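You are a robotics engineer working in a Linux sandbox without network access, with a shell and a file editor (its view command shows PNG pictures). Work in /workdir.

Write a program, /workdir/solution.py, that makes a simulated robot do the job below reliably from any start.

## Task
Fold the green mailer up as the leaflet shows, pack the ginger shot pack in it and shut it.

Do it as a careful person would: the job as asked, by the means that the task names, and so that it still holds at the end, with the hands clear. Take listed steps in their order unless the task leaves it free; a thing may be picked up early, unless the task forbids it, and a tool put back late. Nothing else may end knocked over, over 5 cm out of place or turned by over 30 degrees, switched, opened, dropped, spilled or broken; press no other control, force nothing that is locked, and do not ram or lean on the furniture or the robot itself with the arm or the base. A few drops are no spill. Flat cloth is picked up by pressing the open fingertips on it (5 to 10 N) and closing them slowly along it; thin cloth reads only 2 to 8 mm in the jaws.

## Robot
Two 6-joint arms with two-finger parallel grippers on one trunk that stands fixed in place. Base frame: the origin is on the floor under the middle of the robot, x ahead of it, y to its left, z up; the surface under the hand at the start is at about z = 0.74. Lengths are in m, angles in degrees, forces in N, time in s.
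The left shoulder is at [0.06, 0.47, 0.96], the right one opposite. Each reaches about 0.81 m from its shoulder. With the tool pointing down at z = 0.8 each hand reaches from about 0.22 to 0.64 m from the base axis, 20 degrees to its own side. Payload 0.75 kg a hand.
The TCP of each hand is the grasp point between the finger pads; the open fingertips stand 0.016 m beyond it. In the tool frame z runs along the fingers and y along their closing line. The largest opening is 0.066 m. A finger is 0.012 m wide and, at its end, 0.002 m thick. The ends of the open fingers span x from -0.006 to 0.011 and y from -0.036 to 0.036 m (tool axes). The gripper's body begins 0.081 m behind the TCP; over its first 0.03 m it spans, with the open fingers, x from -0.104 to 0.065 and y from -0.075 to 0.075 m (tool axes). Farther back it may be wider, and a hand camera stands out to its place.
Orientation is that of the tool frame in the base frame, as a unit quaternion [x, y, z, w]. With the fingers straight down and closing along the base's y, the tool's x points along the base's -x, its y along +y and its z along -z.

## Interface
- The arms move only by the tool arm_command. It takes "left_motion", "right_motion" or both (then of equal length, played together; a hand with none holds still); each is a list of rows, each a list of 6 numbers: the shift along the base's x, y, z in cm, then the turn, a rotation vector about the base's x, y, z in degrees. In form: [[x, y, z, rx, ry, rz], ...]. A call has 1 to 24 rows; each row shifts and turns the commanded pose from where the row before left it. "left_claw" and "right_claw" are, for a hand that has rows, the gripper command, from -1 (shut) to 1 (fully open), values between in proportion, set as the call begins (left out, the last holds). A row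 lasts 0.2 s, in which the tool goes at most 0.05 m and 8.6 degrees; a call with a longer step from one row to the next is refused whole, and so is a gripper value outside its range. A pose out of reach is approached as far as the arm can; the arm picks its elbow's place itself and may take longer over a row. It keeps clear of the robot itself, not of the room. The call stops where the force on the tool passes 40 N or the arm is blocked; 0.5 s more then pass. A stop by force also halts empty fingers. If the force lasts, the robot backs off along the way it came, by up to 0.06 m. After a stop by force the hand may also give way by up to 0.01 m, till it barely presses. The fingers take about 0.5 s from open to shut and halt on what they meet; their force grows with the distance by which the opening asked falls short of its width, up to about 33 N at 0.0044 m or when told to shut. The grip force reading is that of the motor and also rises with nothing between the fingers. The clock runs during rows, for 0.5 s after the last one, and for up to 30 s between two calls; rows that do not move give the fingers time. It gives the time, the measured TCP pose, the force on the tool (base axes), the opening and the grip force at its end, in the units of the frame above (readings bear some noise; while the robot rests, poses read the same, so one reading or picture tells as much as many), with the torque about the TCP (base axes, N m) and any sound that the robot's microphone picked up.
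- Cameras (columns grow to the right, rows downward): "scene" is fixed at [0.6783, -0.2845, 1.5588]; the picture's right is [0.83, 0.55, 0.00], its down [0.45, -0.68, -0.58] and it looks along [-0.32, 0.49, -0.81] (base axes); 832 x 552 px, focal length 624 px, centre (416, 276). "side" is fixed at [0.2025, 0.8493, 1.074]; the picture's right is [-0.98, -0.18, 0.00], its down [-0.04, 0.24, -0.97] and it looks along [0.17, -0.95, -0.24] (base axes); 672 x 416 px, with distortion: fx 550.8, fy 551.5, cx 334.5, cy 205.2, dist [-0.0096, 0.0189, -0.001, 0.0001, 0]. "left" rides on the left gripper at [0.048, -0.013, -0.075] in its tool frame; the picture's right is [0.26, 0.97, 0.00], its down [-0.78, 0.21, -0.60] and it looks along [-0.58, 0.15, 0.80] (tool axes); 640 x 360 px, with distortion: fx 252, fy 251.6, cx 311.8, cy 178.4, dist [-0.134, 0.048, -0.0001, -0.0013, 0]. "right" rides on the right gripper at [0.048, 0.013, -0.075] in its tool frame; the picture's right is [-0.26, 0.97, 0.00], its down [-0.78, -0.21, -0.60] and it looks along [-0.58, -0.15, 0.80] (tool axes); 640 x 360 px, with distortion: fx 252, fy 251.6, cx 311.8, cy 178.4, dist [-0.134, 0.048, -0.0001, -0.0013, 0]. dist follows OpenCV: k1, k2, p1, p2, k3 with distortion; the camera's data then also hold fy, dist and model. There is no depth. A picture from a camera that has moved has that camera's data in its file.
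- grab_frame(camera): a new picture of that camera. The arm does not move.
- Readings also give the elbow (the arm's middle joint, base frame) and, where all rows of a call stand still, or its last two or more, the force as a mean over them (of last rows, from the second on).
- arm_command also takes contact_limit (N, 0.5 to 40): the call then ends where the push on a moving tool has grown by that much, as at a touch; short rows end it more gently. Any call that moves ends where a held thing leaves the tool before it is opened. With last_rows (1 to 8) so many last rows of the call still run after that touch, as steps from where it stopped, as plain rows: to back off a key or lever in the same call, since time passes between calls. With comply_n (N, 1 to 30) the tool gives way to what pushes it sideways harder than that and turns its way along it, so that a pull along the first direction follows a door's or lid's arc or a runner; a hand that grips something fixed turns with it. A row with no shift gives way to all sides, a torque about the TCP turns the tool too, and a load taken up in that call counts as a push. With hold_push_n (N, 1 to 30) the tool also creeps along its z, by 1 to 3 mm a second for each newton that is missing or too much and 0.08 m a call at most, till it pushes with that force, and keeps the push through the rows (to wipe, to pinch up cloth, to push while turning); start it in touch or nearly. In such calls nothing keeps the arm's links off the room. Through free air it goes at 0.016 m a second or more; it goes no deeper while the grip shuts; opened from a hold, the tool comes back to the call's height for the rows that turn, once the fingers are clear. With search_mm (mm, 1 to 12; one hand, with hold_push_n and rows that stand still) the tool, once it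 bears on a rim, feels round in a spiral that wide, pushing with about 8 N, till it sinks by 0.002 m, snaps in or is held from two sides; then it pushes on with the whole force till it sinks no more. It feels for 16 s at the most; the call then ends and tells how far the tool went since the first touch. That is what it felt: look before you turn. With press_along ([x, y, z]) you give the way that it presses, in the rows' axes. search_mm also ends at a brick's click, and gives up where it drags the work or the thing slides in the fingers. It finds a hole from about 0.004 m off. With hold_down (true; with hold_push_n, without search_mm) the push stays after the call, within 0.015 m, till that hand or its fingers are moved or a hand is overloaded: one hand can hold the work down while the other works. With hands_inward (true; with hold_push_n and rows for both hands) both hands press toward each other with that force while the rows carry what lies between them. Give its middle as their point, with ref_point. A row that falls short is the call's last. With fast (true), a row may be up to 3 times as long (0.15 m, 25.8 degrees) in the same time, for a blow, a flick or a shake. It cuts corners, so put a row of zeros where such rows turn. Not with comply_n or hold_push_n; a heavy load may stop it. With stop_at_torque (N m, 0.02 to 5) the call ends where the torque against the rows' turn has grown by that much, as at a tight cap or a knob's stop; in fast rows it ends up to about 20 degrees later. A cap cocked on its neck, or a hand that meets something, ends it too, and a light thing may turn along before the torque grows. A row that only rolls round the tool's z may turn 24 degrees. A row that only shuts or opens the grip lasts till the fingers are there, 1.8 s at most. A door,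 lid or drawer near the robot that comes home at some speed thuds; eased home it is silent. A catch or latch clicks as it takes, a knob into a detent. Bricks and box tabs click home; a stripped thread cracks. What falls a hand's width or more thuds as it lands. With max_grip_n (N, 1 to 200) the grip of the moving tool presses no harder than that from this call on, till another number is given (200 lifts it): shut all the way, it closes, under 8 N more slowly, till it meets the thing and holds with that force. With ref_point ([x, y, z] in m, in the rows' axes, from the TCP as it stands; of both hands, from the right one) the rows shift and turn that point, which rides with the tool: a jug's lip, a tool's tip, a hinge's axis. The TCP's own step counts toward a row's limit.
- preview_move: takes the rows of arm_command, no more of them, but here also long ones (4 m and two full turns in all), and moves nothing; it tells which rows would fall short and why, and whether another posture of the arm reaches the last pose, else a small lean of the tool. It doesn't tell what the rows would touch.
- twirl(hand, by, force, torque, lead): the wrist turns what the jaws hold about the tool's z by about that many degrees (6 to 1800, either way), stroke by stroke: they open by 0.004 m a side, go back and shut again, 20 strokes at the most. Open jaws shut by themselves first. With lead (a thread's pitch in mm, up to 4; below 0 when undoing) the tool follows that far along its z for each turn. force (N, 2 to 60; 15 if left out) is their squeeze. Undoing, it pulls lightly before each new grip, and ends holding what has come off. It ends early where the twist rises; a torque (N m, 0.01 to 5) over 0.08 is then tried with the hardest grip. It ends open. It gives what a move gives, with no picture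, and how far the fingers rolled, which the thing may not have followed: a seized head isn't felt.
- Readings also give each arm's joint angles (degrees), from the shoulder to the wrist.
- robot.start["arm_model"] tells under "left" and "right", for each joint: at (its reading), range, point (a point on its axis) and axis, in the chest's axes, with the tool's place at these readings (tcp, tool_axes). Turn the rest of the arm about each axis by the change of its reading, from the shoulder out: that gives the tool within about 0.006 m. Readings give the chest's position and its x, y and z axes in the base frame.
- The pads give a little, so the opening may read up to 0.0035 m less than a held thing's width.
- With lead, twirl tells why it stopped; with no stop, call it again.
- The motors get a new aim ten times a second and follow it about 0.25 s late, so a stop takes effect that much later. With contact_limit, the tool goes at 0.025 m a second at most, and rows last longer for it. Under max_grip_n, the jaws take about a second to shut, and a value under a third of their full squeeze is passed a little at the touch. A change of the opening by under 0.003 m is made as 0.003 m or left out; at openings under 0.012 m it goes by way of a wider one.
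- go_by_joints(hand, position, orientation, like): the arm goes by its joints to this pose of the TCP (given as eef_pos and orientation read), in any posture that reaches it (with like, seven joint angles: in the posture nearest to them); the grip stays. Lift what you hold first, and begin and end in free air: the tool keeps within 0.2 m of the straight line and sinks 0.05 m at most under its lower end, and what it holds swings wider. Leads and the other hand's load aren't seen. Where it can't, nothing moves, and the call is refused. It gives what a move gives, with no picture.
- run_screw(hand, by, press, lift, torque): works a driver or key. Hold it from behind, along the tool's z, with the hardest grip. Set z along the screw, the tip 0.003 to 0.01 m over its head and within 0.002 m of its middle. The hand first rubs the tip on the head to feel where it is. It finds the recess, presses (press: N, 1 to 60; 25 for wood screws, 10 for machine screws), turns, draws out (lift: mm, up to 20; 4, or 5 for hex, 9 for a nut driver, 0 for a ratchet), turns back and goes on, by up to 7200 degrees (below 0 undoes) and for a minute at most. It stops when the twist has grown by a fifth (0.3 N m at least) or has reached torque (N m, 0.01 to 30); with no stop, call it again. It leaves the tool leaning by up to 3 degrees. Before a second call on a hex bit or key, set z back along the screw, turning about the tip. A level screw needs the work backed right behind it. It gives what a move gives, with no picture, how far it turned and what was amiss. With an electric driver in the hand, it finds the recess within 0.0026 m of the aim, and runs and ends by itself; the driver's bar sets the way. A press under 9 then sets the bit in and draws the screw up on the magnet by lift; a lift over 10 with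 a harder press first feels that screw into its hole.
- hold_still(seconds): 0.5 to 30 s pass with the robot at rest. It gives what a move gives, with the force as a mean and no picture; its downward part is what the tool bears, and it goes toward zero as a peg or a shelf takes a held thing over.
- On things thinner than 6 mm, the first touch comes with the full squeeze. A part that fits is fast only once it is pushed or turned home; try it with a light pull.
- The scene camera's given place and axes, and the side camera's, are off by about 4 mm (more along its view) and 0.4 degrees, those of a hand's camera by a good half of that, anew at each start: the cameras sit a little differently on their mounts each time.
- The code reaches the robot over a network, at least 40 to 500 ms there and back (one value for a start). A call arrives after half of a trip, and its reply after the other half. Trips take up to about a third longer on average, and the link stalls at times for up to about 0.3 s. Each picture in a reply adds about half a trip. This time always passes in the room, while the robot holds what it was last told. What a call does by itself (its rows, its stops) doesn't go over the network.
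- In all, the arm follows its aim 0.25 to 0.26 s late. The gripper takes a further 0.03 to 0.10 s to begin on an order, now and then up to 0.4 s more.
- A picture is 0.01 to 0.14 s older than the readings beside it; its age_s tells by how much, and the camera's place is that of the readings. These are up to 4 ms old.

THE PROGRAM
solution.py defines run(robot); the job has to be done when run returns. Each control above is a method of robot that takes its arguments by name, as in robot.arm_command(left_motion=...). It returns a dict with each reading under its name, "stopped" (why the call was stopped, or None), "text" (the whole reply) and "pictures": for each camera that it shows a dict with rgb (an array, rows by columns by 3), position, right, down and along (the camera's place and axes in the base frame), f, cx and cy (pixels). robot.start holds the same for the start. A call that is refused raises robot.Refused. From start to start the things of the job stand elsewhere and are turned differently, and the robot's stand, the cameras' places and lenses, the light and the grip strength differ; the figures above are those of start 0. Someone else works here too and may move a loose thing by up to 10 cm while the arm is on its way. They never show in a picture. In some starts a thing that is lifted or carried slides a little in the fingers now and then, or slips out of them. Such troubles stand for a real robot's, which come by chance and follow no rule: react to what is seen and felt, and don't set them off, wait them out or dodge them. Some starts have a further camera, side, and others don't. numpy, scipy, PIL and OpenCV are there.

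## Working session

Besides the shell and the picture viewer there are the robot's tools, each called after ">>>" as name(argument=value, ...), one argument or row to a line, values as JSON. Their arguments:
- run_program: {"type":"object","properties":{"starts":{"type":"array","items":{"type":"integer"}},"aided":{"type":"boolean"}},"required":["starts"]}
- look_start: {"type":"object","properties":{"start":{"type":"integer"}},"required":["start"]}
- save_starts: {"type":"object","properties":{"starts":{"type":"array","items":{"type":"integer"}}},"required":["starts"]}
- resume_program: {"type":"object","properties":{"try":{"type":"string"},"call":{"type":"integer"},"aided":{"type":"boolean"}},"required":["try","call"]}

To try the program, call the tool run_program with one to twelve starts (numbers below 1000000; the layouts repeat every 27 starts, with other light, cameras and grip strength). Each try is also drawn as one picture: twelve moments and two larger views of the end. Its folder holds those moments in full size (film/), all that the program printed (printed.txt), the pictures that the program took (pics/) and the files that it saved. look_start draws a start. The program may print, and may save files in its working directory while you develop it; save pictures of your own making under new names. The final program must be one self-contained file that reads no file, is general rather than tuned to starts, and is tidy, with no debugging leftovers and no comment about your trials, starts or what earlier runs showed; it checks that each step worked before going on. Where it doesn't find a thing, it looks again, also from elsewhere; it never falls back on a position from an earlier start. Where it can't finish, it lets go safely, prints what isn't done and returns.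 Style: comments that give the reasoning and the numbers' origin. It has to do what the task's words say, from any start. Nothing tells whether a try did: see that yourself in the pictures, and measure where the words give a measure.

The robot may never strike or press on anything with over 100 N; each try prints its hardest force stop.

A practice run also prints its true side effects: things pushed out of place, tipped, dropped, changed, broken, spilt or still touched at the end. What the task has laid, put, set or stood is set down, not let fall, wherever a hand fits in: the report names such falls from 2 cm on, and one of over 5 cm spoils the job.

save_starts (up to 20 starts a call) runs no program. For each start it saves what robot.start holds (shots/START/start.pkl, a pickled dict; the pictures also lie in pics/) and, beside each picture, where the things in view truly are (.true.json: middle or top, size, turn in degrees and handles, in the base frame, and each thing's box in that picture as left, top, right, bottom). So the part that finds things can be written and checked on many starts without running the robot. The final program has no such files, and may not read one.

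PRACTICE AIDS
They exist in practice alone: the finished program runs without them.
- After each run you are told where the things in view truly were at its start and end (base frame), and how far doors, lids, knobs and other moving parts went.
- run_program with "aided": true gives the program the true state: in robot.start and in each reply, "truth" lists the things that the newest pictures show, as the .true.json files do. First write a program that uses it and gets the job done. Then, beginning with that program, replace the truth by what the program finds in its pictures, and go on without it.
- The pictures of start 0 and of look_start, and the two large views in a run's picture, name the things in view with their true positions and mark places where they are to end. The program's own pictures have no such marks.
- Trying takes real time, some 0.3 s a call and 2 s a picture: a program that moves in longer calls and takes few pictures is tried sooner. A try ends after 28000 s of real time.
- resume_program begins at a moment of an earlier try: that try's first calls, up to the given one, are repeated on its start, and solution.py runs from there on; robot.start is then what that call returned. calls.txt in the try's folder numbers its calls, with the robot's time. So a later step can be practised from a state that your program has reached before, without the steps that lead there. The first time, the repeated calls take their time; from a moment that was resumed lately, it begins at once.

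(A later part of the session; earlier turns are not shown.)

```bash
cd /workdir; cat src/p5_setup.py src/p7_job.py
```

```text
# ---------------------------------------------------------------- getting ready

# The mailer's working places as (x, y, turn), all within reach of both arms. Turned by 35 degrees,
# the left hand gets behind the lid. The ears need room before the trunk, the lid a nearer place.
FOR_WALLS, FOR_SIDES, FOR_LID = vec(350, 80, 35), vec(415, 50, 0), vec(355, 2, 1)

# The hand's leans and rolls for the calibration pictures span those of the work.
FIRST_SURVEY = [(0, 15, 90), (22, 22, 150), (0, 15, 250), (-12, 35, 170), (-15, 5, 30)]
SECOND_SURVEY = [(0, 45, 90), (20, 12, 70), (0, 0, 130), (-15, 10, 200), (10, 25, 270), (0, 42, 180), (-10, 22, 10)]

HELD = dict(carrying=True, touching=True)       # options of a move with the pack in the hand


def between(a, b, step=(10, 10, 3)):
    """The places on the way from a to b."""
    return np.linspace(a, b, int(np.abs((b - a) / step).max()) + 2)[1:]


class Preparer(Worker):
    """Finds the things, calibrates, and lays blank and pack out for the work."""

    def __init__(self, robot):
        super().__init__(robot)
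        self.pack = None                # its x, y and heading
        self.packed = False
        self.for_walls = FOR_WALLS
        self.locked = set()             # the side walls that have been pressed home

    def find_blank(self):
        """Look from both sides with all cameras; if that fails, from further places."""
        for x, y, half in ((330, 30, 290), (400, 130, 200), (330, -70, 200)):
            frame = Mailer().at((x, y, 0))
            self.swing({hand: self.at(hand, (0, half, 215), tool(0, 15, 90), frame=frame) for hand in SIDE},
                       opening=FULL)
            views = [self.picture(name) for name in (LEFT, RIGHT, "scene")]
            # The blank looks much the same turned by a third, so each sixth of a turn has its own search.
            found = [find_mailer(views, Mailer().at((380, 50, turn)), (200, 330, 30)) for turn in range(-180, 180, 60)]
            self.mailer = max(found, key=lambda mailer: sum(view.votes(mailer) for view in views) @ (1, -2))
            if doubt(views, self.mailer) < 0.25:
                return
        raise Trouble("the mailer is not to be seen")

    def survey_pose(self, hand, R):
        """Hold the hand 10 cm up with the blank in the part of its picture that the fingers leave free."""
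        frame = self.mailer.at((max(self.mailer.pose[0], 320), self.mailer.pose[1], 0))
        sight, camera = R @ vec(-0.37, 0, 0.93), R @ vec(45, 0, -91)
        point = vec(30, 50, 0) + sight * (100 + camera[2]) / sight[2] - camera
        poses = (self.at(hand, point + heading(115) * nearer, R, frame=frame) for nearer in range(0, 181, 30))
        return next((pose for pose in poses if self.reaches(hand, [pose])), None)

    def calibrate(self, leans):
        """Take pictures of the blank with each hand; begin again if it has been moved meanwhile."""
        calibration = self.calibration
        for _ in range(3):
            before, kept = calibration.values(), list(calibration.samples)
            calibration.blanks.append(self.mailer.pose)
            self.swing({hand: self.post(hand) for hand in SIDE}, opening=FULL)
            calibration.add(self.picture("scene"))
            for hand in SIDE:
                for pose in filter(None, (self.survey_pose(hand, tool(*lean)) for lean in leans)):
                    self.swing({hand: pose})
                    calibration.add(self.picture(hand))
                self.swing({hand: self.post(hand)})
                calibration.add(self.picture(hand))
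            calibration.solve()
            new = [sample.view.name for sample in calibration.samples if sample.blank == len(calibration.blanks) - 1]
            if min(new.count(hand) for hand in SIDE) >= len(leans) - 1:
                self.mailer = self.mailer.at(calibration.blanks[-1])
                return self.look()
            calibration.samples = kept
            calibration.adopt(before)
            self.find_blank()
        raise Trouble("the cameras could not be calibrated")

    def find_pack(self):
        """Search the newest pictures; then turn the right hand's camera all round at its post, and higher up."""
        self.pack = find_pack(self.views, (470, -100), (270, 380))
        for height, x_heading in ((0, 150), (0, 215), (0, 280), (0, 20), (70, 120), (70, 190), (70, 260), (70, 40)):
            if self.pack is not None:
                return
            p, R, _ = self.post(RIGHT, self.at(RIGHT, NO_FORCE, tool(0, 10, x_heading), frame=Mailer()).R)
            self.swing({RIGHT: Pose(p + UP * height, R, NO_FORCE)})
            self.views = [self.picture(RIGHT), self.picture("scene")]
            self.swing({RIGHT: self.post(RIGHT)})
            self.pack = find_pack(self.views, (470, -100), (270, 380))
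        if self.pack is None:
            raise Trouble("the pack is not to be seen")

    def pack_pose(self, pack, R, height):
        """The right hand over the middle of the pack; R is in the pack's axes."""
        R = yaw(pack[2]) @ R
        return Pose(vec(*pack[:2], TABLE + height) - R @ TIP, R, NO_FORCE)

    def from_shoulder(self, pack):
        """The heading from the pack to the right shoulder, and the pack headed with its nearer end."""
        away = self.arms[RIGHT].points[0, :2] - pack[:2]
        toward = deg(np.arctan2(away[1], away[0]))
        return toward, vec(*pack[:2], toward + wrap(pack[2] - toward, 180))

    def pack_grasp(self, pack, mailer):
        """The most upright way to take the pack across its width: its place, and the hand's axes in it.

        The wrist leans towards the shoulder to reach farther, and the gripper has to clear this mailer.
        """
        toward, pack = self.from_shoulder(pack)
        across = np.sign(toward - pack[2])
        for along, side in ((0, 0), (8, 0), (16, 0), (8, 4), (16, 4), (24, 0), (24, 5), (16, 9), (32, 5), (32, 10)):
            R = tool(along, side * across, 0)
            poses = [self.pack_pose(pack, R, z) for z in (23, 50, 90)]
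            if self.reaches(RIGHT, poses[:2], spare=15) and self.clears(poses, mailer):
                return pack, R
        return None, None

    def pull_pack(self):
        """Draw the pack nearer under the fingertips, by its near end so that it swings into line."""
        toward, pack = self.from_shoulder(self.pack)
        spot = vec(*pack[:2], TABLE + PACK_SIZE[2]) + heading(pack[2]) * 30

        def at(R, nearer, z, push=0):
            lowest = leading(R, -UP, tip_corners())
            return Pose(spot + heading(toward) * nearer + UP * z - R @ lowest, R, (heading(toward) * 0.3 - UP) * push)

        leans = (yaw(toward) @ tool(lean, 0, 0) for lean in (16, 28, 40, 48))
        R = next((R for R in leans if self.reaches(RIGHT, [at(R, 0, 0), at(R, 0, 25)], spare=10)), None)
        if R is None:
            raise Trouble("the pack lies out of reach")
        self.enter(RIGHT, at(R, 50, 90), at(R, 0, 25), opening=0)
        self.move(RIGHT, at(R, 0, 6), at(R, 0, 0, 6), step=4)
        self.move(RIGHT, at(R, 55, 0, 6), step=8)
        self.move(RIGHT, at(R, 55, 20), at(R, 65, 90))

    def take_pack(self):
        """Grip the pack, with a last look from right above it.

        Gives the hand's axes in the pack's, and how far beyond the fingertips its middle lies along it.
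        """
        for _ in range(5):
            pack, R = self.pack_grasp(self.pack, self.mailer)
            if pack is None:
                self.pull_pack()
            else:
                nearer = pack + heading(pack[2]) * 35
                self.enter(RIGHT, self.pack_pose(nearer, R, 130), self.pack_pose(nearer, R, 90), opening=FULL)
                seen = find_pack([self.picture(RIGHT)], pack[:2], (50, 50))
                if seen is not None and norm(seen[:2] - pack[:2]) < 30 and abs(wrap(seen[2] - pack[2], 180)) < 15:
                    self.pack = pack = vec(*seen[:2], pack[2] + wrap(seen[2] - pack[2], 180))
                    self.move(RIGHT, self.pack_pose(pack, R, 50))
                    self.move(RIGHT, self.pack_pose(pack, R, 23), step=8)
                    # 10 N holds the pack without denting the carton.
                    self.grip(RIGHT, 0, still=8, max_grip_n=10)
                    if abs(self.arms[RIGHT].opening - PACK_SIZE[1]) < 6:
                        p, axes = self.arms[RIGHT].true(self.arms[RIGHT].q)
                        return R, (vec(*pack[:2], 0) - p - axes @ TIP) @ heading(pack[2])
                    self.grip(RIGHT, FULL, max_grip_n=200)
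                self.move(RIGHT, self.pack_pose(pack, R, 60), self.pack_pose(nearer, R, 130), step=25)
            self.leave(RIGHT)
            self.look()
            self.find_pack()
        raise Trouble("the pack could not be gripped")

    def work_area(self):
        """Where card and right hand have still to pass lower than the pack is high."""
        def slide(mailer, goal):
            return [mailer.at(pose) for pose in between(mailer.pose, goal, (30, 30, 9))]

        def zone(place, x0, x1, width):
            points = np.array([(x, -y, 0) for x in np.linspace(x0, x1, 15) for y in np.linspace(0, width, 18)])
            return points @ yaw(place[2]).T + vec(*place[:2], 0)

        places, zones = [self.mailer], [zone(FOR_LID, -70, 90, 100)]
        if self.mailer["front"] < 60:
            zones.append(zone(self.for_walls, -160, -100, 70))
        if self.mailer["back"] < 60:
            places += slide(self.mailer, self.for_walls)
            places.append(Mailer(places[-1].state))
            places[-1]["front"] = places[-1]["back"] = 90
        if self.mailer["right front ear"] < 60:
            zones += [zone(FOR_SIDES, -110, 35, 150), zone(FOR_SIDES, 35, 105, 180)]
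        if RIGHT not in self.locked:
            places += slide(places[-1], FOR_SIDES)
            zones.append(zone(FOR_SIDES, -30, 35, 250))
        else:
            places += slide(self.mailer, FOR_LID)
        return cKDTree(np.vstack([place.points() for place in places] + zones)[:, :2])

    def clutter(self):
        """Points of the table that no camera sees bare, or where one sees another thing."""
        cells = np.array([(x, y, TABLE) for x in range(180, 700, 6) for y in range(-420, 200, 6)], float)
        bare, taken = np.zeros(len(cells), bool), np.zeros(len(cells), bool)
        for view in self.views:
            ours = view.cover(self.mailer.faces(view.position)) | pack_cover(view, self.pack)
            ours = cv2.dilate(ours, np.ones((13, 13), np.uint8)) > 0
            other = (((view.card != 0) & ~view.wood) | view.yellow) & ~ours
            taken |= view.sample(cv2.erode(other.astype(np.uint8), np.ones((3, 3), np.uint8)), cells) > 0
            bare |= view.sample(view.wood | ours, cells) > 0
        return cKDTree(cells[taken | ~bare, :2])

    def parking_place(self):
        """None if the pack may stay; else a near place out of the way with most room round it."""
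        outline, work_area = pack_points(15)[::3, :2], self.work_area()
        box = Mailer().at(FOR_LID)
        for name in ("front", "back", "left outer", "right outer", "left top", "right top", "left inner", "right inner"):
            box[name] = 90

        def room(tree, places):
            return vec(*[tree.query(place[:2] + outline @ yaw(place[2])[:2, :2].T)[0].min() for place in places])

        if room(work_area, [self.pack])[0] > 12 and self.pack_grasp(self.pack, box)[0] is not None:
            return None
        places = np.array([(x, y, turn) for x in range(264, 580, 12) for y in range(-300, 0, 12)
                           for turn in range(-225, -45, 15)], float)
        places = places[room(work_area, places) > 22]
        score = np.minimum(room(self.clutter(), places), 55) - 0.06 * norm(places[:, :2] - self.pack[:2], axis=1)
        for place in places[np.argsort(-score)[:300]]:
            poses = [self.pack_pose(place, tool(0, 0, 0), z) for z in (23, 70)]
            if self.reaches(RIGHT, poses, spare=-5) and self.clears(poses, self.mailer) and self.clears(poses, box):
                return place
        raise Trouble("there is no room to put the pack aside")

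    def park_pack(self, place):
        """Carry the pack aside 45 mm over the table: clear of low things, and no great height to fall from."""
        R, _ = self.take_pack()
        self.move(RIGHT, self.pack_pose(self.pack, R, 45), self.pack_pose(self.pack, R, 70), step=9, **HELD)
        self.move(RIGHT, self.pack_pose(place, R, 70), step=20, **HELD)
        self.move(RIGHT, self.pack_pose(place, R, 33), step=10, **HELD)
        self.move(RIGHT, self.pack_pose(place, R, 23)._replace(force=-2 * UP), step=4, **HELD)
        self.release_pack(FULL)
        self.move(RIGHT, self.pack_pose(place, R, 50), self.pack_pose(place, R, 130), step=20)
        self.leave(RIGHT)
        self.look()

    def release_pack(self, opening):
        self.arms[RIGHT].trail = []
        self.grip(RIGHT, opening, max_grip_n=200)

    def drag_blank(self, goal, push=18):
        """Slide the blank under two fingertips: they grip the card better than the table does, but creep by a tenth."""
        start = self.mailer.pose
        whole = vec(*(goal - start)[:2], np.clip(wrap(goal[2] - start[2]), -70, 70)) * 1.1

        def press(hand, spot, lean, pose, z, force=0):
            R = yaw(-pose[2] * SIDE[hand]) @ tool(*heading(110)[:2] * lean, 150)
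            return self.at(hand, (*spot, z), R, leading(R, -UP, tip_corners()), -UP * force, self.mailer.at(pose))

        def choose(hand, goal):
            for lean in (5, 16, 28):
                for spot in ((0, 115), (0, 165), (77, 108), (150, 90)):
                    poses = [press(hand, spot, lean, pose, 3) for pose in (start, (start + goal) / 2, goal)]
                    if self.reaches(hand, poses) and min(pose.p[0] for pose in poses) > 255:
                        return spot, lean
            return None

        # Where no pair of spots stays in reach all the way, a part of the way is gone.
        for goal in (start + whole * share for share in (1, 0.6, 0.35)):
            chosen = {hand: choose(hand, goal) for hand in SIDE}
            if all(chosen.values()):
                break
        else:
            raise Trouble("the blank lies out of reach")
        way = [start, *between(start, goal)]

        def both(pose, z, force=0):
            return {hand: [press(hand, *chosen[hand], pose, z, force)] for hand in SIDE}

        self.swing({hand: poses[0] for hand, poses in both(start, 70).items()}, opening=0)
        self.look()
        if norm(self.mailer.pose - start) < 6:
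            self.move_together(both(start, 18))
            self.move_together(both(start, 7), step=6)
            self.move_together(both(start, 3, push), step=3)
            paths = {hand: [press(hand, *chosen[hand], pose, 3, push) for pose in way] for hand in SIDE}
            # The table's friction, about 0.35 of the push, is asked for too.
            self.move_together({hand: [b._replace(force=b.force + (b.p - a.p) / max(norm(b.p - a.p), 2) * push * 0.35)
                                       for a, b in zip(path, path[1:])] for hand, path in paths.items()})
            self.mailer = self.mailer.at(goal)
            self.move_together({hand: both(goal, 13)[hand] + both(goal, 70)[hand] for hand in SIDE})
        self.swing({hand: self.post(hand) for hand in SIDE}, opening=FULL)
        self.look(shift=10)

    def get_ready(self):
        self.find_blank()
        self.calibrate(FIRST_SURVEY)
        self.mailer["base"] = wrap(self.mailer["base"])
        # The table may end not far before a blank that lies far out, so that stays about as far out.
        self.for_walls = vec(np.clip(self.mailer.pose[0] - 20, FOR_WALLS[0], 380), *FOR_WALLS[1:])


# ---------------------------------------------------------------- the job

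# A stage: what it is called, the mailer's place for it, the step, whether it is done, and the folds it changes.
Stage = namedtuple("Stage", "what place step done folds")


class Job(Folder):
    """Runs the folds in the leaflet's order, each until it is seen to be done."""

    def back_off(self):
        """Take both hands out the way they went in, the last to move first; a carried pack goes back to its place."""
        for hand in sorted(SIDE, key=lambda hand: hand != self.last_moved):
            arm = self.arms[hand]
            trail, arm.trail = arm.trail, []
            if trail:
                # The last move may have been stopped or blocked on its way.
                postures, opening = trail[-1]
                trail[-1] = postures[:1 + np.argmin(norm(np.array(postures) - arm.q, axis=1))], opening
            for postures, opening in trail[::-1]:
                with suppress(Trouble):
                    if opening > arm.claw:
                        self.grip(hand, opening)
                    self.play({hand: [(q, NO_FORCE) for q in postures[::-1]]}, still=0, touching=True)
            with suppress(Trouble):
                self.grip(hand, max(arm.claw, min(arm.opening + 10, FULL)), max_grip_n=200)
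                # From above the lid, the way out stays above it.
                _, y, z = self.where(hand)
                up = max((205 if z > 160 else 90) - z, 0)
                self.move(hand, self.now(hand, UP * up), self.now(hand, (0, max(190 - y, 0), up)))

    def stand_by(self):
        """Both hands go to their posts and look; if the mailer is not seen, they look again from higher up."""
        self.leave(LEFT, RIGHT)
        try:
            self.look(shift=8)
        except Trouble:
            self.move_together({hand: [self.now(hand, (-30, 20, 70))] for hand in SIDE})
            self.look(shift=12)
            self.leave(LEFT, RIGHT)

    def bring(self, place):
        """Put the pack out of the way, and the mailer at a working place unless it is near enough."""
        for _ in range(7):
            if not self.packed:
                self.find_pack()
            aside = None if self.pack_in_box() else self.parking_place()
            if aside is not None:
                self.park_pack(aside)
            elif norm(self.mailer.pose[:2] - place[:2]) < 14 and abs(self.mailer["base"] - place[2]) < 6.5:
                return
            elif self.mailer["lid"] > 20:       # it hides the front wall, by which the mailer is carried
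                return
            elif self.mailer["front"] < 60:
                self.drag_blank(place)
            else:
                self.carry(place)
                self.stand_by()
        raise Trouble("the mailer could not be slid to its place")

    def attempt(self, stage, tries=4):
        for _ in range(tries):
            if stage.done():
                return
            try:
                if stage.place is not None:
                    self.bring(stage.place)
                stage.step()
            except Trouble as trouble:
                print(f"While {stage.what}: {trouble}.")
                self.back_off()
                for name in stage.folds:
                    self.expect(name, self.mailer[name], 20)
            self.stand_by()
        if not stage.done():
            raise Trouble(f"{stage.what} did not succeed")

    def stages(self):
        def fold(what, place, step, least, *folds):
            return Stage(what, place, step, lambda: min(self.mailer[name] for name in folds) >= least, folds)

        def ears(hand):
            return fold(f"folding the {hand} ears", FOR_SIDES, lambda: self.fold_ears(hand), 60,
                        hand + " front ear", hand + " back ear")

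        def side(hand, place):
            return Stage(f"locking the {hand} side wall", place, lambda: self.fold_side(hand), lambda: hand in self.locked,
                         (hand + " outer", hand + " top"))

        return [
            Stage("laying the blank out", self.for_walls, lambda: self.calibrate(SECOND_SURVEY),
                  lambda: len(self.calibration.blanks) > 1, ()),
            fold("folding the front wall", self.for_walls, self.fold_front, 72, "front"),
            fold("raising the back wall", self.for_walls, self.start_back, 25, "back"),
            fold("folding the back wall", self.for_walls, self.fold_back, 74, "back"),
            ears(LEFT),
            ears(RIGHT),
            side(RIGHT, FOR_SIDES),
            side(LEFT, FOR_LID),
            Stage("putting the pack in", FOR_LID, self.put_pack_in, lambda: self.packed, ()),
            fold("folding the left wing", FOR_LID, self.fold_left_wing, 85, "left wing"),
            fold("folding the right wing and the tuck flap", FOR_LID, self.fold_right_wing, 45, "tuck", "right wing"),
            fold("shutting the lid", FOR_LID, self.shut_lid, 70, "lid"),
            fold("pressing the lid home", None, self.press_lid_again, 86, "lid"),
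        ]


def run(robot):
    job = Job(robot)
    try:
        job.get_ready()
        for stage in job.stages():
            job.attempt(stage)
        print("The mailer is folded, packed and shut.")
    except (Trouble, robot.Refused) as trouble:
        job.back_off()
        left = [stage.what for stage in job.stages() if not stage.done()]
        print(f"Stopped: {trouble}. Not done: {', '.join(left)}.")
```

```bash
cd /workdir; sed -n 1,300p src/p6_folds.py
```

```text
# ---------------------------------------------------------------- folding
#
# What the numbers rest on: a crease yields at about 12 degrees under 1 N m for each metre of its
# length, and keeps half of the angle it was taken to, or 0.6 of it if held there for 5 s. So a
# wall that is to stand at 85 degrees is taken to 145. That moment would slide or tip the light
# mailer, so the other hand always holds it.

class Edge:
    """A point on a flat panel's edge, which a finger takes up round the crease."""

    def __init__(self, work, hand, crease, outward, point, inward, force):
        self.work, self.hand = work, hand
        self.crease, self.point = vec(*crease, CARD / 2), vec(*point, 0)
        self.outward, self.inward = heading(outward), heading(inward)
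        self.force = force      # what bends the crease from this point

    def turned(self, angle, point):
        turn = expm(np.cross(self.outward, UP) * rad(angle))
        return self.crease + turn @ (point - self.crease), turn

    def finger(self, R, opening):
        """The tip's corners of the finger that has the edge on its inner side."""
        return tip_corners(opening, (1 if R[:, 1] @ self.inward < 0 else -1) if opening else 0)

    def catch(self, R, push):
        """Set an open finger on the table and its pad against the edge. Gives the touch and the pad's point."""
        work, hand, inward = self.work, self.hand, self.inward
        corners = self.finger(R, FULL)
        pad = leading(R, inward, corners)
        edge = self.point + UP * ((R @ pad)[2] - (corners @ R.T)[:, 2].min())

        def at(before, height, force=NO_FORCE):
            return work.at(hand, edge - inward * before + UP * height, R, pad, force)

        work.move(hand, at(22, 45), step=28, turn=7, opening=FULL)
        work.move(hand, at(20, 15))
        work.move(hand, at(14, 5), step=5)
        work.move(hand, at(9, 0, -6 * UP), step=4)
        work.move(hand, at(0, 0, 3 * inward - 6 * UP), at(0, 0, max(push + 1, 10) * inward - 5 * UP), step=3)
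        return edge + inward * np.clip((work.where(hand, pad) - edge) @ inward, -3, 1), pad

    def lift(self, R, top, push, follow):
        """Raise the edge by the pad's friction, so that the crease keeps a gap to get a finger into."""
        edge, pad = self.catch(R, push)

        def at(angle, share=1, gap=0):
            point, turn = self.turned(angle, edge + self.outward * gap)
            force = turn @ (self.inward * push + UP * self.force * min(1, angle / 15)) * share
            return self.work.at(self.hand, point, expm(np.cross(self.outward, UP) * rad(angle * follow)) @ R, pad, force)

        self.work.move(self.hand, *map(at, np.linspace(0, top, 9)[1:]), step=8)
        self.work.move(self.hand, at(top * 0.9, 0, 2), at(top * 0.6, 0, 6), at(top * 0.3, 0, 10))

    def use(self, opening, table):
        """How the finger lies under the panel. Rows: angle, the tool's leans and heading, depth, offset."""
        self.opening, self.table = opening, table

    def under(self, angle, share=0, gap=0):
        *lean, depth, offset = lookup(angle, self.table)
        R, corners = tool(*lean), self.finger(tool(*lean), self.opening)
        facing = -self.outward * np.sin(rad(max(angle, 60))) + UP * min(np.cos(rad(angle)), 0)
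        pad = leading(R, facing, corners)
        point, turn = self.turned(angle, self.point + self.outward * gap + np.cross(UP, self.outward) * offset)
        # The edge rides on the finger's face while that is steeper than the panel, else the tip bears.
        slope = deg(np.arccos(-R[:, 2] @ self.outward)) + (0 if self.opening else 21)
        steeper = rad(max(angle, slope))
        point = point - depth * (self.outward * np.cos(steeper) + UP * np.sin(steeper))
        point[2] = max(point[2], 1 + (R @ pad)[2] - (tip_corners(self.opening) @ R.T)[:, 2].min())
        lever = (self.point - self.crease) @ self.outward
        force = turn @ (UP + self.inward * np.tan(rad(np.clip(slope - angle, 0, 50)))) * self.force * share
        force *= lever / (lever - depth)
        return self.work.at(self.hand, point, R, pad, force)

    def get_under(self, angle):
        work, hand, beside = self.work, self.hand, self.under(angle, gap=12)
        work.move(hand, beside._replace(p=beside.p + UP * 30), step=28, turn=7, opening=self.opening)
        work.move(hand, beside, step=8)
        work.move(hand, self.under(angle), self.under(angle, 0.6), step=4)

    def sweep(self, angles, share=0, gap=0, step=10):
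        way = [angle for a, b in zip(angles, angles[1:]) for angle in np.linspace(a, b, int(abs(b - a) / 8) + 2)[1:]]
        self.work.move(self.hand, *(self.under(angle, share, gap) for angle in way), step=step, touching=True)


class Folder(Preparer):
    """The folds, one method for each."""

    def hover(self, hand, pose, opening):
        """Go to a pose just short of the work and look, since the mailer may have been moved meanwhile."""
        before = self.mailer.pose
        self.enter(hand, pose(), opening=opening)
        self.look()
        if norm(self.mailer.pose - before) > 15:
            raise Trouble("the mailer has been moved")

    def hold_down(self, hand, x, y, R, force, opening=0):
        """Press a panel that stays flat onto the table."""
        lowest = leading(R, -UP, tip_corners(opening))

        def at(z, push=0):
            return self.at(hand, (x, y, z), R, lowest, -UP * push)

        self.hover(hand, lambda: at(80), opening)
        self.move(hand, at(60), at(20))
        self.move(hand, at(7), step=6)
        self.move(hand, at(3, force), step=3)

    def lift_off(self, hand, shift=(0, 10, 80)):
        self.move(hand, self.now(hand, UP * 10), self.now(hand, shift))

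    def raise_edge(self, name, edge, R, top, push, follow, least):
        """Lift a flat panel till it stays up by the least angle.

        The pad slips if it presses too little, and also if it presses so hard that the mailer gives way.
        """
        for extra in (0, 2, -2, 3):
            if self.mailer[name] >= least:
                return
            edge.lift(R, top, push + extra, follow)
            self.expect(name, least, 6)
            self.move(edge.hand, self.now(edge.hand, UP * 45 - edge.inward * 15))
            self.look()
        if self.mailer[name] < least:
            raise Trouble(f"the {name} wall does not come off the table")

    def fold_front(self):
        R = tool(-8, 12, 270)
        self.enter(RIGHT, self.at(RIGHT, (-110, 75, 80), R), opening=FULL)
        self.hold_down(LEFT, 27, -8, tool(27, 24, 225), 22)
        self.lean(LEFT, (-6, 0, -22))
        self.look()
        edge = Edge(self, RIGHT, (-WALL_X, 0), 180, (-100.3, 30), 0, 4)
        self.raise_edge("front", edge, R, 38, 9, 0, least=4.5)
        self.lean(LEFT, (-3, 0, -20))
        edge.use(26, [(20, -20, 14, 270, 7, 0), (45, -20, 14, 270, 8, 0), (80, -18, 16, 270, 12, 0),
                      (110, -18, 18, 270, 10, 0), (150, -18, 20, 270, 9, 0)])
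        edge.get_under(self.mailer["front"])
        edge.sweep([self.mailer["front"], 143], share=1)
        self.expect("front", 80, 15)
        self.wait(8)
        edge.sweep([143, 100], step=15)
        edge.sweep([100, 80], gap=4)
        self.move(RIGHT, self.now(RIGHT, (-5, 20, 45)))
        self.lift_off(LEFT, (30, 40, 80))

    def start_back(self):
        """Back wall and lid rise as one. They are taken by a wing's corner, which the left hand reaches."""
        R = tool(0, 18, 118)
        self.enter(LEFT, self.at(LEFT, (170, 170, 120), R), opening=FULL)
        self.hold_down(RIGHT, -22, 15, tool(4, 16, 270), 15, opening=FULL)
        self.look()
        edge = Edge(self, LEFT, (WALL_X, 0), 0, (189, 93), 195, 1.8)
        self.raise_edge("back", edge, R, 30, 8, 0.55, least=1.5)
        edge.use(FULL, [(45, 0, 18, 118, 17, 0), (90, 5, 18, 92, 17, 0)])
        edge.get_under(self.mailer["back"])
        edge.sweep([self.mailer["back"], 88], share=1)
        self.expect("back", 36, 12)
        self.expect("lid", 1, 3)
        self.expect("left wing", 1, 3)
        edge.sweep([88, 60], gap=2)
        edge.sweep([60, 40], gap=12)
        self.move(LEFT, self.now(LEFT, (0, 60, 10)))
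        self.lift_off(RIGHT)

    def fold_back(self):
        """Push the lid over from behind; past 126 degrees the tip slides down to spare the lid's crease."""
        self.hold_down(RIGHT, -15, 165, tool(-12, 25, 110), 18)
        self.look()
        edge, angle = Edge(self, LEFT, (WALL_X, 0), 0, (244, 40), 180, 1.2), self.mailer["back"]
        edge.use(0, [(40, 12, 18, 150, 17, 0), (70, 24, 14, 170, 17, 0), (95, 28, 12, 180, 20, -25),
                     (126, 16, 12, 180, 25, -35), (131, 16, 12, 180, 95, -35), (136, 16, 12, 180, 152, -30),
                     (170, 8, 12, 180, 152, -30)])
        beside = edge.under(angle, gap=25)
        self.enter(LEFT, beside._replace(p=beside.p + self.mailer.axes @ vec(0, 110, 40)), opening=0)
        edge.get_under(angle)
        edge.sweep([angle, 126, 131, 136, 152], share=1)
        self.expect("back", 84, 15)
        self.wait(8)
        edge.sweep([152, 136], step=15)
        self.move(LEFT, *(self.at(LEFT, point, tool(*lean, 180)) for point, lean in (
            ((50, 15, 40), (28, 10)), ((75, 25, 50), (32, 10)), ((115, 60, 70), (28, 15)), ((90, 190, 110), (10, 15)))))
        self.lift_off(RIGHT)
        for hand in SIDE:
            self.expect(hand + " back ear", -3, 3)

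    def pinch_front(self, hand, y, R, z=16, opening=40):
        """Take the front wall between the fingers, low down. Gives that pose for any place of the mailer."""
        def at(z, x=-WALL_X, frame=None):
            return self.at(hand, (x, y, z), R, frame=frame)

        self.hover(hand, lambda: at(85, -58), opening)
        self.move(hand, at(70, -58), at(z, -56))
        self.move(hand, at(z), opening=0, still=3, touching=True)
        if not 0.5 < self.arms[hand].opening < 8:
            raise Trouble("the front wall is not between the fingers")
        self.expect("front", 89, 3)
        return lambda pose: at(z, frame=self.mailer.at(pose))

    def release_front(self, hand, opening=40):
        self.lean(hand, NO_FORCE)
        self.grip(hand, opening)
        self.lift_off(hand, (-8, 20, 75))

    def carry(self, goal):
        """Slide the mailer along by its front wall."""
        # Once the sides are up, the fingers have to spare the pack and the gripper's body the wings.
        lean, z, opening = (-8, 30, 24) if len(self.locked) == 2 else (0, 16, 40)
        y, R = 44, tool(lean, 20, 270)
        ends = [self.at(RIGHT, (-WALL_X, y, z), R, frame=end) for end in (self.mailer, self.mailer.at(goal))]
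        hand, front = RIGHT if self.reaches(RIGHT, ends, 10) else LEFT, self.mailer["front"]
        pinched = self.pinch_front(hand, y, R, z, opening)
        way = between(self.mailer.pose, goal, (12, 12, 4))
        self.mailer = self.mailer.at(goal)
        self.move(hand, *map(pinched, way), touching=True)
        self.release_front(hand, opening)
        self.expect("front", front, 4)

    def push_ear(self, hand, wall, table, first, last, hold):
        """Take an ear round with the shut fingers. Rows: angle, the tool's leans and heading, radius, height."""
        end = 1 if wall == "back" else -1
        flanks = np.array([[x, y, -d] for d in range(0, 44, 2) for x in (-4.5 - TAPER * d, 4.5 + 0.34 * d)
                           for y in (-2.5 - TAPER * d, 2.5 + TAPER * d)])

        def at(angle, gap=0, push=0):
            *lean, radius, z = lookup(angle, table)
            R, along, normal = tool(*lean), heading(90 + end * angle), heading(90 + end * (angle + 90))
            crease = vec((WALL_X + z / np.tan(rad(self.mailer[wall]))) * end, 85, z)
            # Of the fingers' flanks, what lies within the ear's outline touches first.
            points = flanks @ R.T
            out = points @ along + radius
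            points = points[(points[:, 2] + z < np.interp(out, [24, 47.6], [45, 29])) & (out < 50)]
            return self.at(hand, crease + along * radius - normal * (1.5 + (points @ normal).max() + gap), R,
                           force=normal * push)

        beside = at(first, gap=9)
        self.move(hand, beside._replace(p=beside.p + self.mailer.axes @ vec(0, 20 * SIDE[hand], 45)), step=28, turn=7)
        self.move(hand, beside)
        self.move(hand, *(at(angle, push=1.5) for angle in np.arange(last, first, -6)[::-1]), step=8)
        self.expect(f"{hand} {wall} ear", last * (0.58 if hold else 0.45), 20)
        if hold:
            self.wait(hold)
        self.move(hand, *map(at, np.linspace(last, last * 0.55, 5)[1:-1]), at(last * 0.55, gap=4))
        self.move(hand, self.now(hand, (-10 if hold else 0, 20, 45)))

    def fold_ears(self, hand):
        """The lid's wing stands over the back ear, so that ear is first nudged out from under it."""
        self.hold_down(OTHER[hand], -12, 120, tool(-8, 26, 170), 20)
        self.look()
        self.enter(hand, self.at(hand, (60, 175, 70), tool(0, 35, 90)), opening=0)
        self.push_ear(hand, "back", [(0, 0, 35, 90, 41, 13), (50, 0, 35, 90, 41, 18)], -3, 50, 0)
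        self.move(hand, self.at(hand, (0, 180, 80), tool(0, 5, 60)), self.at(hand, (0, 160, 80), tool(-22, 3, 10)), step=25)
        self.push_ear(hand, "back", [(25, -29, 3, 0, 40, 15), (80, -22, 6, 0, 37, 20)], 19, 148, 5)
        self.push_ear(hand, "front", [(0, -20, 4, 20, 40, 10), (50, -16, 14, 20, 42, 11), (70, -10, 20, 20, 42, 12),
                                      (98, -10, 20, 20, 31, 14), (150, -12, 12, 15, 35, 17)], -2, 148, 5)
        self.expect("front", self.mailer["front"] - 3, 5)
        self.expect("back", self.mailer["back"] - 2, 4)
        self.move(hand, self.at(hand, (-20, 170, 80), tool(0, 10, 60)), step=25)
        self.lift_off(OTHER[hand])

    def square_back(self, hand):
        """Push the lid upright again: with the back wall leaning, its ears stand too high for the side walls."""
        R = tool(2, 48, 180)
        self.enter(hand, self.at(hand, (20, 190, 110), R), self.at(hand, (95, 150, 110), R),
                   self.at(hand, (95, 100, 105), R), opening=0)
        self.move(hand, self.at(hand, (52, 100, 105), R), step=8, touching=True)
        self.move(hand, self.at(hand, (85, 100, 105), R), self.at(hand, (85, 170, 105), R))
        self.expect("back", 85, 4)
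        self.leave(hand)

    def curl_side(self, hand):
        """Take the flap's end up by friction, to leave a gap under it.

        A hard push along the flap would buckle its last crease, which is better left stiff. So the
        pad turns under the edge as that rises, and the push eases off.
        """
        edge = Edge(self, hand, (0, 138), 90, (-6, 187.7), 270, 1.5)
        self.swing({hand: self.post(hand, self.at(hand, NO_FORCE, tool(0, 10, 180)).R)})
        point, pad = edge.catch(tool(0, 10, 180), 6)

        def at(angle, push, up=edge.force, gap=0):
            p, turn = edge.turned(angle, point + edge.outward * gap)
            return self.at(hand, p, tool(0, min(10 + angle * 0.7, 32), 180), pad, turn @ (edge.inward * push + UP * up))

        self.move(hand, at(0, 8, -2), at(8, 7, 1), at(20, 4.5), at(32, 3.5), at(44, 3), at(56, 3), at(68, 2), step=8)
        self.expect(hand + " outer", 3, 5)
        self.expect(hand + " top", 20, 10)
        self.expect(hand + " inner", 3, 4)
        self.wait(2)
        self.move(hand, at(50, 0, 0, 2), at(25, 0, 0, 12))
        self.move(hand, self.now(hand, (0, 10, 50)))

    def outer_pad(self, hand, opening, y, z, lean, force=(0, 0)):
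        """The pad of the finger that is outside the side wall, at y and z."""
        R = tool(*lean)
        return self.at(hand, (0, y, z), R, vec(3, np.sign(R[1, 1]) * opening / 2, 16), vec(0, *force))

    def raise_side(self, hand):
        """Wedge a finger under the curled flap and take the outer wall up against the ears."""
        def at(y, z, lean_y, force=(0, 0), lean_x=0):
            return self.outer_pad(hand, FULL, y, z, (lean_x, lean_y, 180), force)
```

```bash
cd /workdir; sed -n 300,600p src/p6_folds.py
```

```text
            return self.outer_pad(hand, FULL, y, z, (lean_x, lean_y, 180), force)

        def on(angle, push=3):
            lean_x, lean_y = lookup(angle, [(0, 0, 46), (40, 0, 44), (70, -6, 34), (100, -10, 26)])
            c, s = np.cos(rad(angle)), np.sin(rad(angle))
            return at(88.2 + 37 * c + 1.5 * s, 1.4 + 37 * s - 1.5 * c, lean_y, (-push * s, push * c), lean_x)

        # The hand only lies down as it goes in, which keeps its body off what stands farther out.
        self.enter(hand, at(205, 60, 32), at(203, 25, 32), opening=FULL)
        self.move(hand, at(198, 9, 32), step=8)
        self.move(hand, at(192, 3, 33), step=4)
        self.move(hand, at(175, 3, 38), at(158, 3, 46, (-1, 0)), at(150, 3, 46, (-1, 0)), at(128, 5, 46, (-3, 2)), step=8)
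        self.move(hand, *map(on, range(18, 91, 8)), step=8)
        self.expect(hand + " outer", 51, 14)
        self.wait(6)
        self.move(hand, on(75, 0), on(60, 0), on(45, 0))
        self.move(hand, at(137, 35, 44), at(158, 62, 44), at(215, 75, 40))

    def straddle(self, hand, opening, y, z, lean_y=0, force=(0, 0)):
        """The jaws over the double wall; they lean to the front to keep the camera off the lid."""
        return self.outer_pad(hand, opening, y, z, (-9, lean_y, 0), force)

    def roll_side(self, hand):
        """Roll the flap over the ears with the inner finger, and go down with the jaws round the double wall.

        The finger pushes close to the flap's two creases. So the first of them, which is to drive
        the tabs down into their slots, gets the larger moment and is bent farthest.
        """
        def back_of_finger(y, z, lean_y=27, x_heading=0, force=(0, 0)):
            return self.at(hand, (0, y, z), tool(-9, lean_y, x_heading), vec(3, 13, 16), vec(0, *force))

        if self.mailer[hand + " top"] + self.mailer[hand + " inner"] < 75:
            self.enter(hand, back_of_finger(190, 90, 18, 10), back_of_finger(190, 60, 18, 10), opening=24)
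            self.move(hand, back_of_finger(165, 50, 20, 8), back_of_finger(128, 64, 25, 4))
            self.move(hand, back_of_finger(100, 69, force=(-2, 0)), back_of_finger(83, 68, force=(-4, 0)), step=8)
            self.move(hand, back_of_finger(76, 64, force=(-4, -2)), back_of_finger(71, 56, force=(-3, -5)), step=4)
        else:
            # A flap that was rolled before hangs too low for that: the outer finger raises the wall first.
            self.enter(hand, self.straddle(hand, FULL, 140, 90, 24), opening=FULL)
            self.move(hand, self.straddle(hand, FULL, 132, 32, 27))
            self.move(hand, self.straddle(hand, FULL, 108, 38, 27, (-2, 0)),
                      self.straddle(hand, FULL, 92, 43, 27, (-4, 0)), step=6)
            self.move(hand, self.straddle(hand, 24, 92, 43, 27, (-4, 0)), opening=24, still=3)
        self.expect(hand + " top", 45, 12)
        self.expect(hand + " inner", 40, 20)
        for opening, z, lean_y, down, rows in ((24, 36, 27, 7, 2), (24, 28, 20, 7, 2), (24, 21, 12, 5, 10), (27, 9, 0, 1, 1)):
            self.move(hand, self.straddle(hand, opening, 92, z, lean_y, (-1, -down)), step=4, opening=opening, still=rows)

    def latch_side(self, hand):
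        """Squeeze the wall's foot to its thickness of 10 mm, where the tabs stand over their slots.

        Often they click in at once. Else a harder squeeze gets them all the way, and a push takes them down.
        """
        for opening, down in ((10, 3), (7, 4), (7, 7), (5, 10)):
            self.move(hand, self.straddle(hand, 13, 90, 9), opening=opening, still=4, touching=True)
            if self.arms[hand].opening > 12.5:
                # The tabs jam on the base; rolling the hand outwards lifts them.
                self.move(hand, self.straddle(hand, 15, 90, 11, 5, (5, 4)), turn=2, still=3)
            self.move(hand, self.straddle(hand, 10, 90, 12), still=2, touching=True)
            self.move(hand, self.straddle(hand, 10, 90, 5, force=(0, -down)), step=2, still=3)
            if self.clicks >= 2:
                break
        self.move(hand, self.straddle(hand, 14, 92, 6), opening=14, still=2, touching=True)
        self.move(hand, self.straddle(hand, 30, 100, 12), opening=30, still=2, step=30)
        self.move(hand, self.straddle(hand, 30, 100, 75, 5))
        for name, angle, spread in (("outer", 72, 12), ("top", 60, 10), ("inner", 85, 15)):
            self.expect(f"{hand} {name}", angle, spread)

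    def press_side(self, hand, x):
        """Press on the double wall's inner edge: the tabs are home at about 22 N."""
        def at(z, push=0):
            return self.at(hand, (x, 83, z), tool(-9, 0, 0), force=vec(0, -0.1, -1) * push)

        self.move(hand, at(75), opening=0, still=2)
        self.move(hand, at(56), step=8)
        self.move(hand, at(52, 22), step=4, still=4)
        bore = abs(self.where(hand)[2] - 52) < 6
        self.move(hand, at(75))
        return bore

    def fold_side(self, hand):
        def bent(*names):
            return sum(self.mailer[f"{hand} {name}"] for name in names)

        def again():
            self.leave(hand)
            self.look()

        holder = OTHER[hand]
        self.pinch_front(holder, 44, tool(0, 20, 270))
        self.lean(holder, (0, 0, -15))
        self.look()
        if self.mailer["back"] < 83:
            self.square_back(hand)
        for _ in range(3):
            if bent("outer", "top", "inner") < 12:
                self.curl_side(hand)
                again()
        if bent("outer") < 35:
            self.raise_side(hand)
            again()
        # Each side has two tabs, each of which clicks once; nothing else here does.
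        for _ in range(3):
            if bent("outer") < 35 or bent("outer") >= 80 and self.clicks >= 2:
                break
            if bent("outer") < 80:
                self.clicks = 0
                self.roll_side(hand)
            else:
                self.enter(hand, self.straddle(hand, 30, 100, 90), opening=30)
                self.move(hand, self.straddle(hand, 30, 100, 12), step=8, touching=True)
            self.latch_side(hand)
            again()
        if bent("outer") < 80:
            raise Trouble(f"the {hand} side wall does not stay up")
        self.enter(hand, self.straddle(hand, 0, 100, 90), opening=0)
        # First in the middle, then over each tab if the two have not been heard.
        for x in (0, -25, 15):
            if self.press_side(hand, x) and self.clicks >= 2:
                self.locked.add(hand)
                for name, angle in (("outer", 89.5), ("top", 90), ("inner", 89), ("front ear", 89.5), ("back ear", 89.5)):
                    self.expect(f"{hand} {name}", angle, 1.5)
                self.expect("back", 88, 2)
                break
        self.release_front(holder)

    def pack_in_box(self):
        return self.packed or len(self.locked) == 2 and norm(self.pack[:2] - self.mailer.pose[:2]) < 70

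    def put_pack_in(self):
        """Set the pack down in the middle of the box, and take it again for as long as it lies askew."""
        def at(x, y, z, turn=0, push=0):
            # The hand is tilted towards the front, since the lid stands where the gripper's body would be.
            R = self.mailer.axes @ yaw(turn) @ expm(rad([0, 15 / grasp[2, 2], 0])) @ yaw(-90) @ grasp
            return Pose(self.mailer.centre + self.mailer.axes @ vec(x, y, z) - R @ TIP, R, -UP * push)

        def set_down(y):
            self.move(RIGHT, at(-3, y, 31, push=3), step=4, touching=True)
            self.release_pack(61)
            self.move(RIGHT, at(-8, y, 48), at(-16, y, 90))

        grasp = tool(0, 0, 0)
        if self.pack_in_box():
            self.enter(RIGHT, at(-16, -150, 100), opening=FULL)
        else:
            grasp, beyond = self.take_pack()
            # It goes round the lid, and is only lifted as far as the wall needs: it may slip.
            outwards = max(215 - self.where(RIGHT)[1], 0)
            self.move(RIGHT, self.now(RIGHT, UP * 22), step=8, **HELD)
            self.move(RIGHT, self.now(RIGHT, UP * 25), self.now(RIGHT, (0, outwards, 25)), at(-10, -215, 75),
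                      at(-10, -170, 92), at(-10, beyond, 92), step=20, **HELD)
            self.move(RIGHT, at(-9, beyond, 52), at(-5, beyond, 44), step=8, **HELD)
            set_down(beyond)
        grasp = tool(0, 0, 0)
        # The lid's wings will come down 9 mm from the pack's ends, the tuck flap 20 mm before it.
        for leeway in (4.5, 5.5, 7):
            self.move(RIGHT, at(-20, -35, 100), opening=FULL)
            self.look()
            seen = find_pack(self.views[1:2], self.mailer.pose[:2], (48, 64))
            if seen is None:
                raise Trouble("the pack is not seen in the box")
            x, y, _ = vec(*(seen - self.mailer.pose)[:2], 0) @ self.mailer.axes
            turn = wrap(seen[2] - self.mailer["base"] - 90, 180)
            self.packed = x > -14 and abs(y) + 0.4 * abs(turn) < leeway
            if self.packed:
                break
            x = min(x, 1)       # farther back the hand would push the lid
            self.move(RIGHT, at(x - 16, y, 90, turn), at(x - 6, y, 48, turn), at(x, y, 31, turn), step=8, touching=True)
            self.grip(RIGHT, 0, still=8, max_grip_n=10)
            middle = -self.where(RIGHT)[1] - y
            self.move(RIGHT, at(x, y, 38, turn), at(-3, middle, 38), step=4, touching=True)
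            set_down(middle)
        self.move(RIGHT, at(-16, -150, 100))

    def hold_tuck(self, hand):
        """Hold the mailer by the upright tuck flap: that steadies the lid while a wing is folded."""
        R = tool(0, 22, 90)

        def at(y, z, push=0):
            return self.at(hand, (55, y, z), R, force=-UP * push)

        self.hover(hand, lambda: self.at(hand, (55, 170, 170), tool(0, 35, 90)), 33)
        self.move(hand, at(102, 175), step=25, turn=8)
        self.move(hand, at(32, 172), at(-8, 142))
        self.move(hand, at(-8, 142), opening=0, still=3, touching=True)
        if not 0.5 < self.arms[hand].opening < 8:
            raise Trouble("the tuck flap is not between the fingers")
        self.move(hand, at(-8, 142, 15))
        self.look()

    def release_tuck(self, hand):
        R = tool(0, 22, 90)
        self.lean(hand, NO_FORCE)
        self.move(hand, self.at(hand, (55, 0, 150), R), opening=33, still=2)
        self.move(hand, self.at(hand, (55, 40, 172), R), self.at(hand, (55, 115, 180), R), step=25)

    def squeeze_wing(self, hand):
        """Push the wing round with the finger behind it, then squeeze it flat onto the lid."""
        R, crease = tool(0, 85, 90), vec(55.5, 77.2, 118)

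        def at(opening, x, y, force=(0, 0)):
            return self.at(hand, crease + (x, y, 0), R, vec(3, np.sign(-R[0, 1]) * opening / 2, 16), vec(*force, 0))

        self.enter(hand, at(36, 18, 65), opening=36)
        self.move(hand, at(36, 18, 25))
        self.move(hand, at(36, -10, 27, (-2, 0)), at(36, -26, 24, (-2, -1)), at(36, -33, 12, (-1, -2)),
                  at(36, -30, 0, (0, -2)), at(36, -28, -6, (0, -2)), step=6)
        self.move(hand, at(27, -23, -10, (0, -2)), at(27, -22, -27, (0, -1)), opening=27, step=6)
        self.move(hand, at(0, -1.5, -27), opening=0, still=3, touching=True)
        if not 4 < self.arms[hand].opening < 10:
            raise Trouble(f"the {hand} wing is not flat on the lid between the fingers")

    def release_wing(self, hand, opening):
        self.grip(hand, opening, still=2)
        self.move(hand, self.now(hand, (0, 75, 5)))
        self.expect(hand + " wing", 102, 3)

    def fold_left_wing(self):
        self.hold_tuck(RIGHT)
        self.squeeze_wing(LEFT)
        self.wait(5)
        self.release_wing(LEFT, 50)
        self.release_tuck(RIGHT)

    def on_lid(self, angle, lean, finger, opening, up, out, force=(0, 0), y=-30):
        """The left hand's front (1) or back (-1) finger at a point that turns with the lid round its crease."""
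        turn, R = expm(rad([0, -angle, 0])), tool(0, 22, 90)
        return self.at(LEFT, vec(WALL_X, 0, 49.5) + turn @ vec(out, y, up), expm(rad([0, -lean, 0])) @ R,
                       vec(3, finger * np.sign(-R[0, 1]) * opening / 2, 16), -turn @ vec(force[0], 0, force[1]))

    def fold_right_wing(self):
        """While the right hand holds wing and lid, the left bends the tuck flap.

        The lid has no catch: the flap has to spring against the front wall to hold it. So the flap
        is bent no farther than it needs to get in.
        """
        def on_tuck(x, z, lean_x, force=(0, 0), y=-30):
            R = tool(lean_x, 22, 90)
            return self.at(LEFT, (55.5 + x, y, 151 + z), R, vec(3, np.sign(-R[0, 1]) * 17, 16), vec(force[0], 0, force[1]))

        self.hold_tuck(LEFT)
        self.squeeze_wing(RIGHT)
        self.lean(RIGHT, (0, 0, -6))
        self.release_tuck(LEFT)
        self.move(LEFT, on_tuck(22, 32, -12, y=115), on_tuck(22, 27, -12), step=20, opening=34)
        self.move(LEFT, on_tuck(-10, 29, -12, (-3, 0)), on_tuck(-28, 26, -12, (-4, -2)), on_tuck(-35, 14, -8, (-2, -3)),
                  on_tuck(-31, 0, -3, (0, -5)), on_tuck(-27, -9, 0, (0, -5)), step=6)
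        self.expect("tuck", 64, 10)
        self.wait(5)
        self.move(LEFT, on_tuck(-28, 10, 0), on_tuck(-28, 38, 0), on_tuck(-28, 38, 0, y=160), step=20)
        self.release_wing(RIGHT, 40)

    def shut_lid(self):
        """One finger keeps the tuck flap bent, the other lies behind the lid and takes it down."""
        def cage(angle, up=92, force=(0.5, 5), y=-30):
            lean, = lookup(angle, [(0, 0), (40, 13), (55, 20), (74, 35)])
            return self.on_lid(angle, lean, 1, 34, up, -26, force, y)

        def slope():
            return self.mailer["lid"] + self.mailer["back"] - 90

        # The right fingertips stand behind the back wall, in line with the push of closing. They come
        # from aslant, so that the gripper's body stays beside the mailer.
        R = tool(24, 44, 45)
        self.enter(RIGHT, self.at(RIGHT, (80, 160, 90), R), opening=0)
        self.hover(LEFT, lambda: cage(slope(), 140, (0, 0), 160), 34)
        self.move(RIGHT, self.at(RIGHT, (70, 75, 30), R))
        self.move(RIGHT, self.at(RIGHT, (56, 55, 22), R, leading(R, heading(180), tip_corners())), step=8, touching=True)
        self.move(LEFT, cage(slope(), 140, (0, 0)), step=25)
        self.move(LEFT, cage(slope(), 120, (0, 0)), cage(slope(), 105, (0, 4)), cage(slope(), 92, (0, 5)), step=5)
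        self.move(LEFT, *map(cage, np.linspace(slope(), 74, 8)[1:]), step=6)
        self.move(LEFT, self.on_lid(76, 12, -1, 34, 76, 1.5, (2, 0)))
        self.press_lid(5)
        self.move(RIGHT, self.at(RIGHT, (70, 75, 30), R), self.at(RIGHT, (80, 160, 90), R))

    def press_lid(self, seconds):
        """One finger presses the lid home, the other stands clear before the front wall."""
        for angle, push in ((82, 3), (88, 5), (91, 12)):
            self.move(LEFT, self.on_lid(angle, 5, -1, 42, 77, 1.5, (push, 0)), step=4, still=3, opening=42)
        self.expect("lid", 88, 10)
        self.expect("tuck", 90, 7)
        self.wait(seconds)
        self.move(LEFT, self.on_lid(88, 5, -1, 42, 77, 11), self.on_lid(88, 5, -1, 42, 77, 70))

    def press_lid_again(self):
        angle = self.mailer["lid"]
        self.hover(LEFT, lambda: self.on_lid(angle, 5, -1, 42, 77, 70), 42)
        self.move(LEFT, self.on_lid(angle, 5, -1, 42, 77, 10))
        self.press_lid(12)
```

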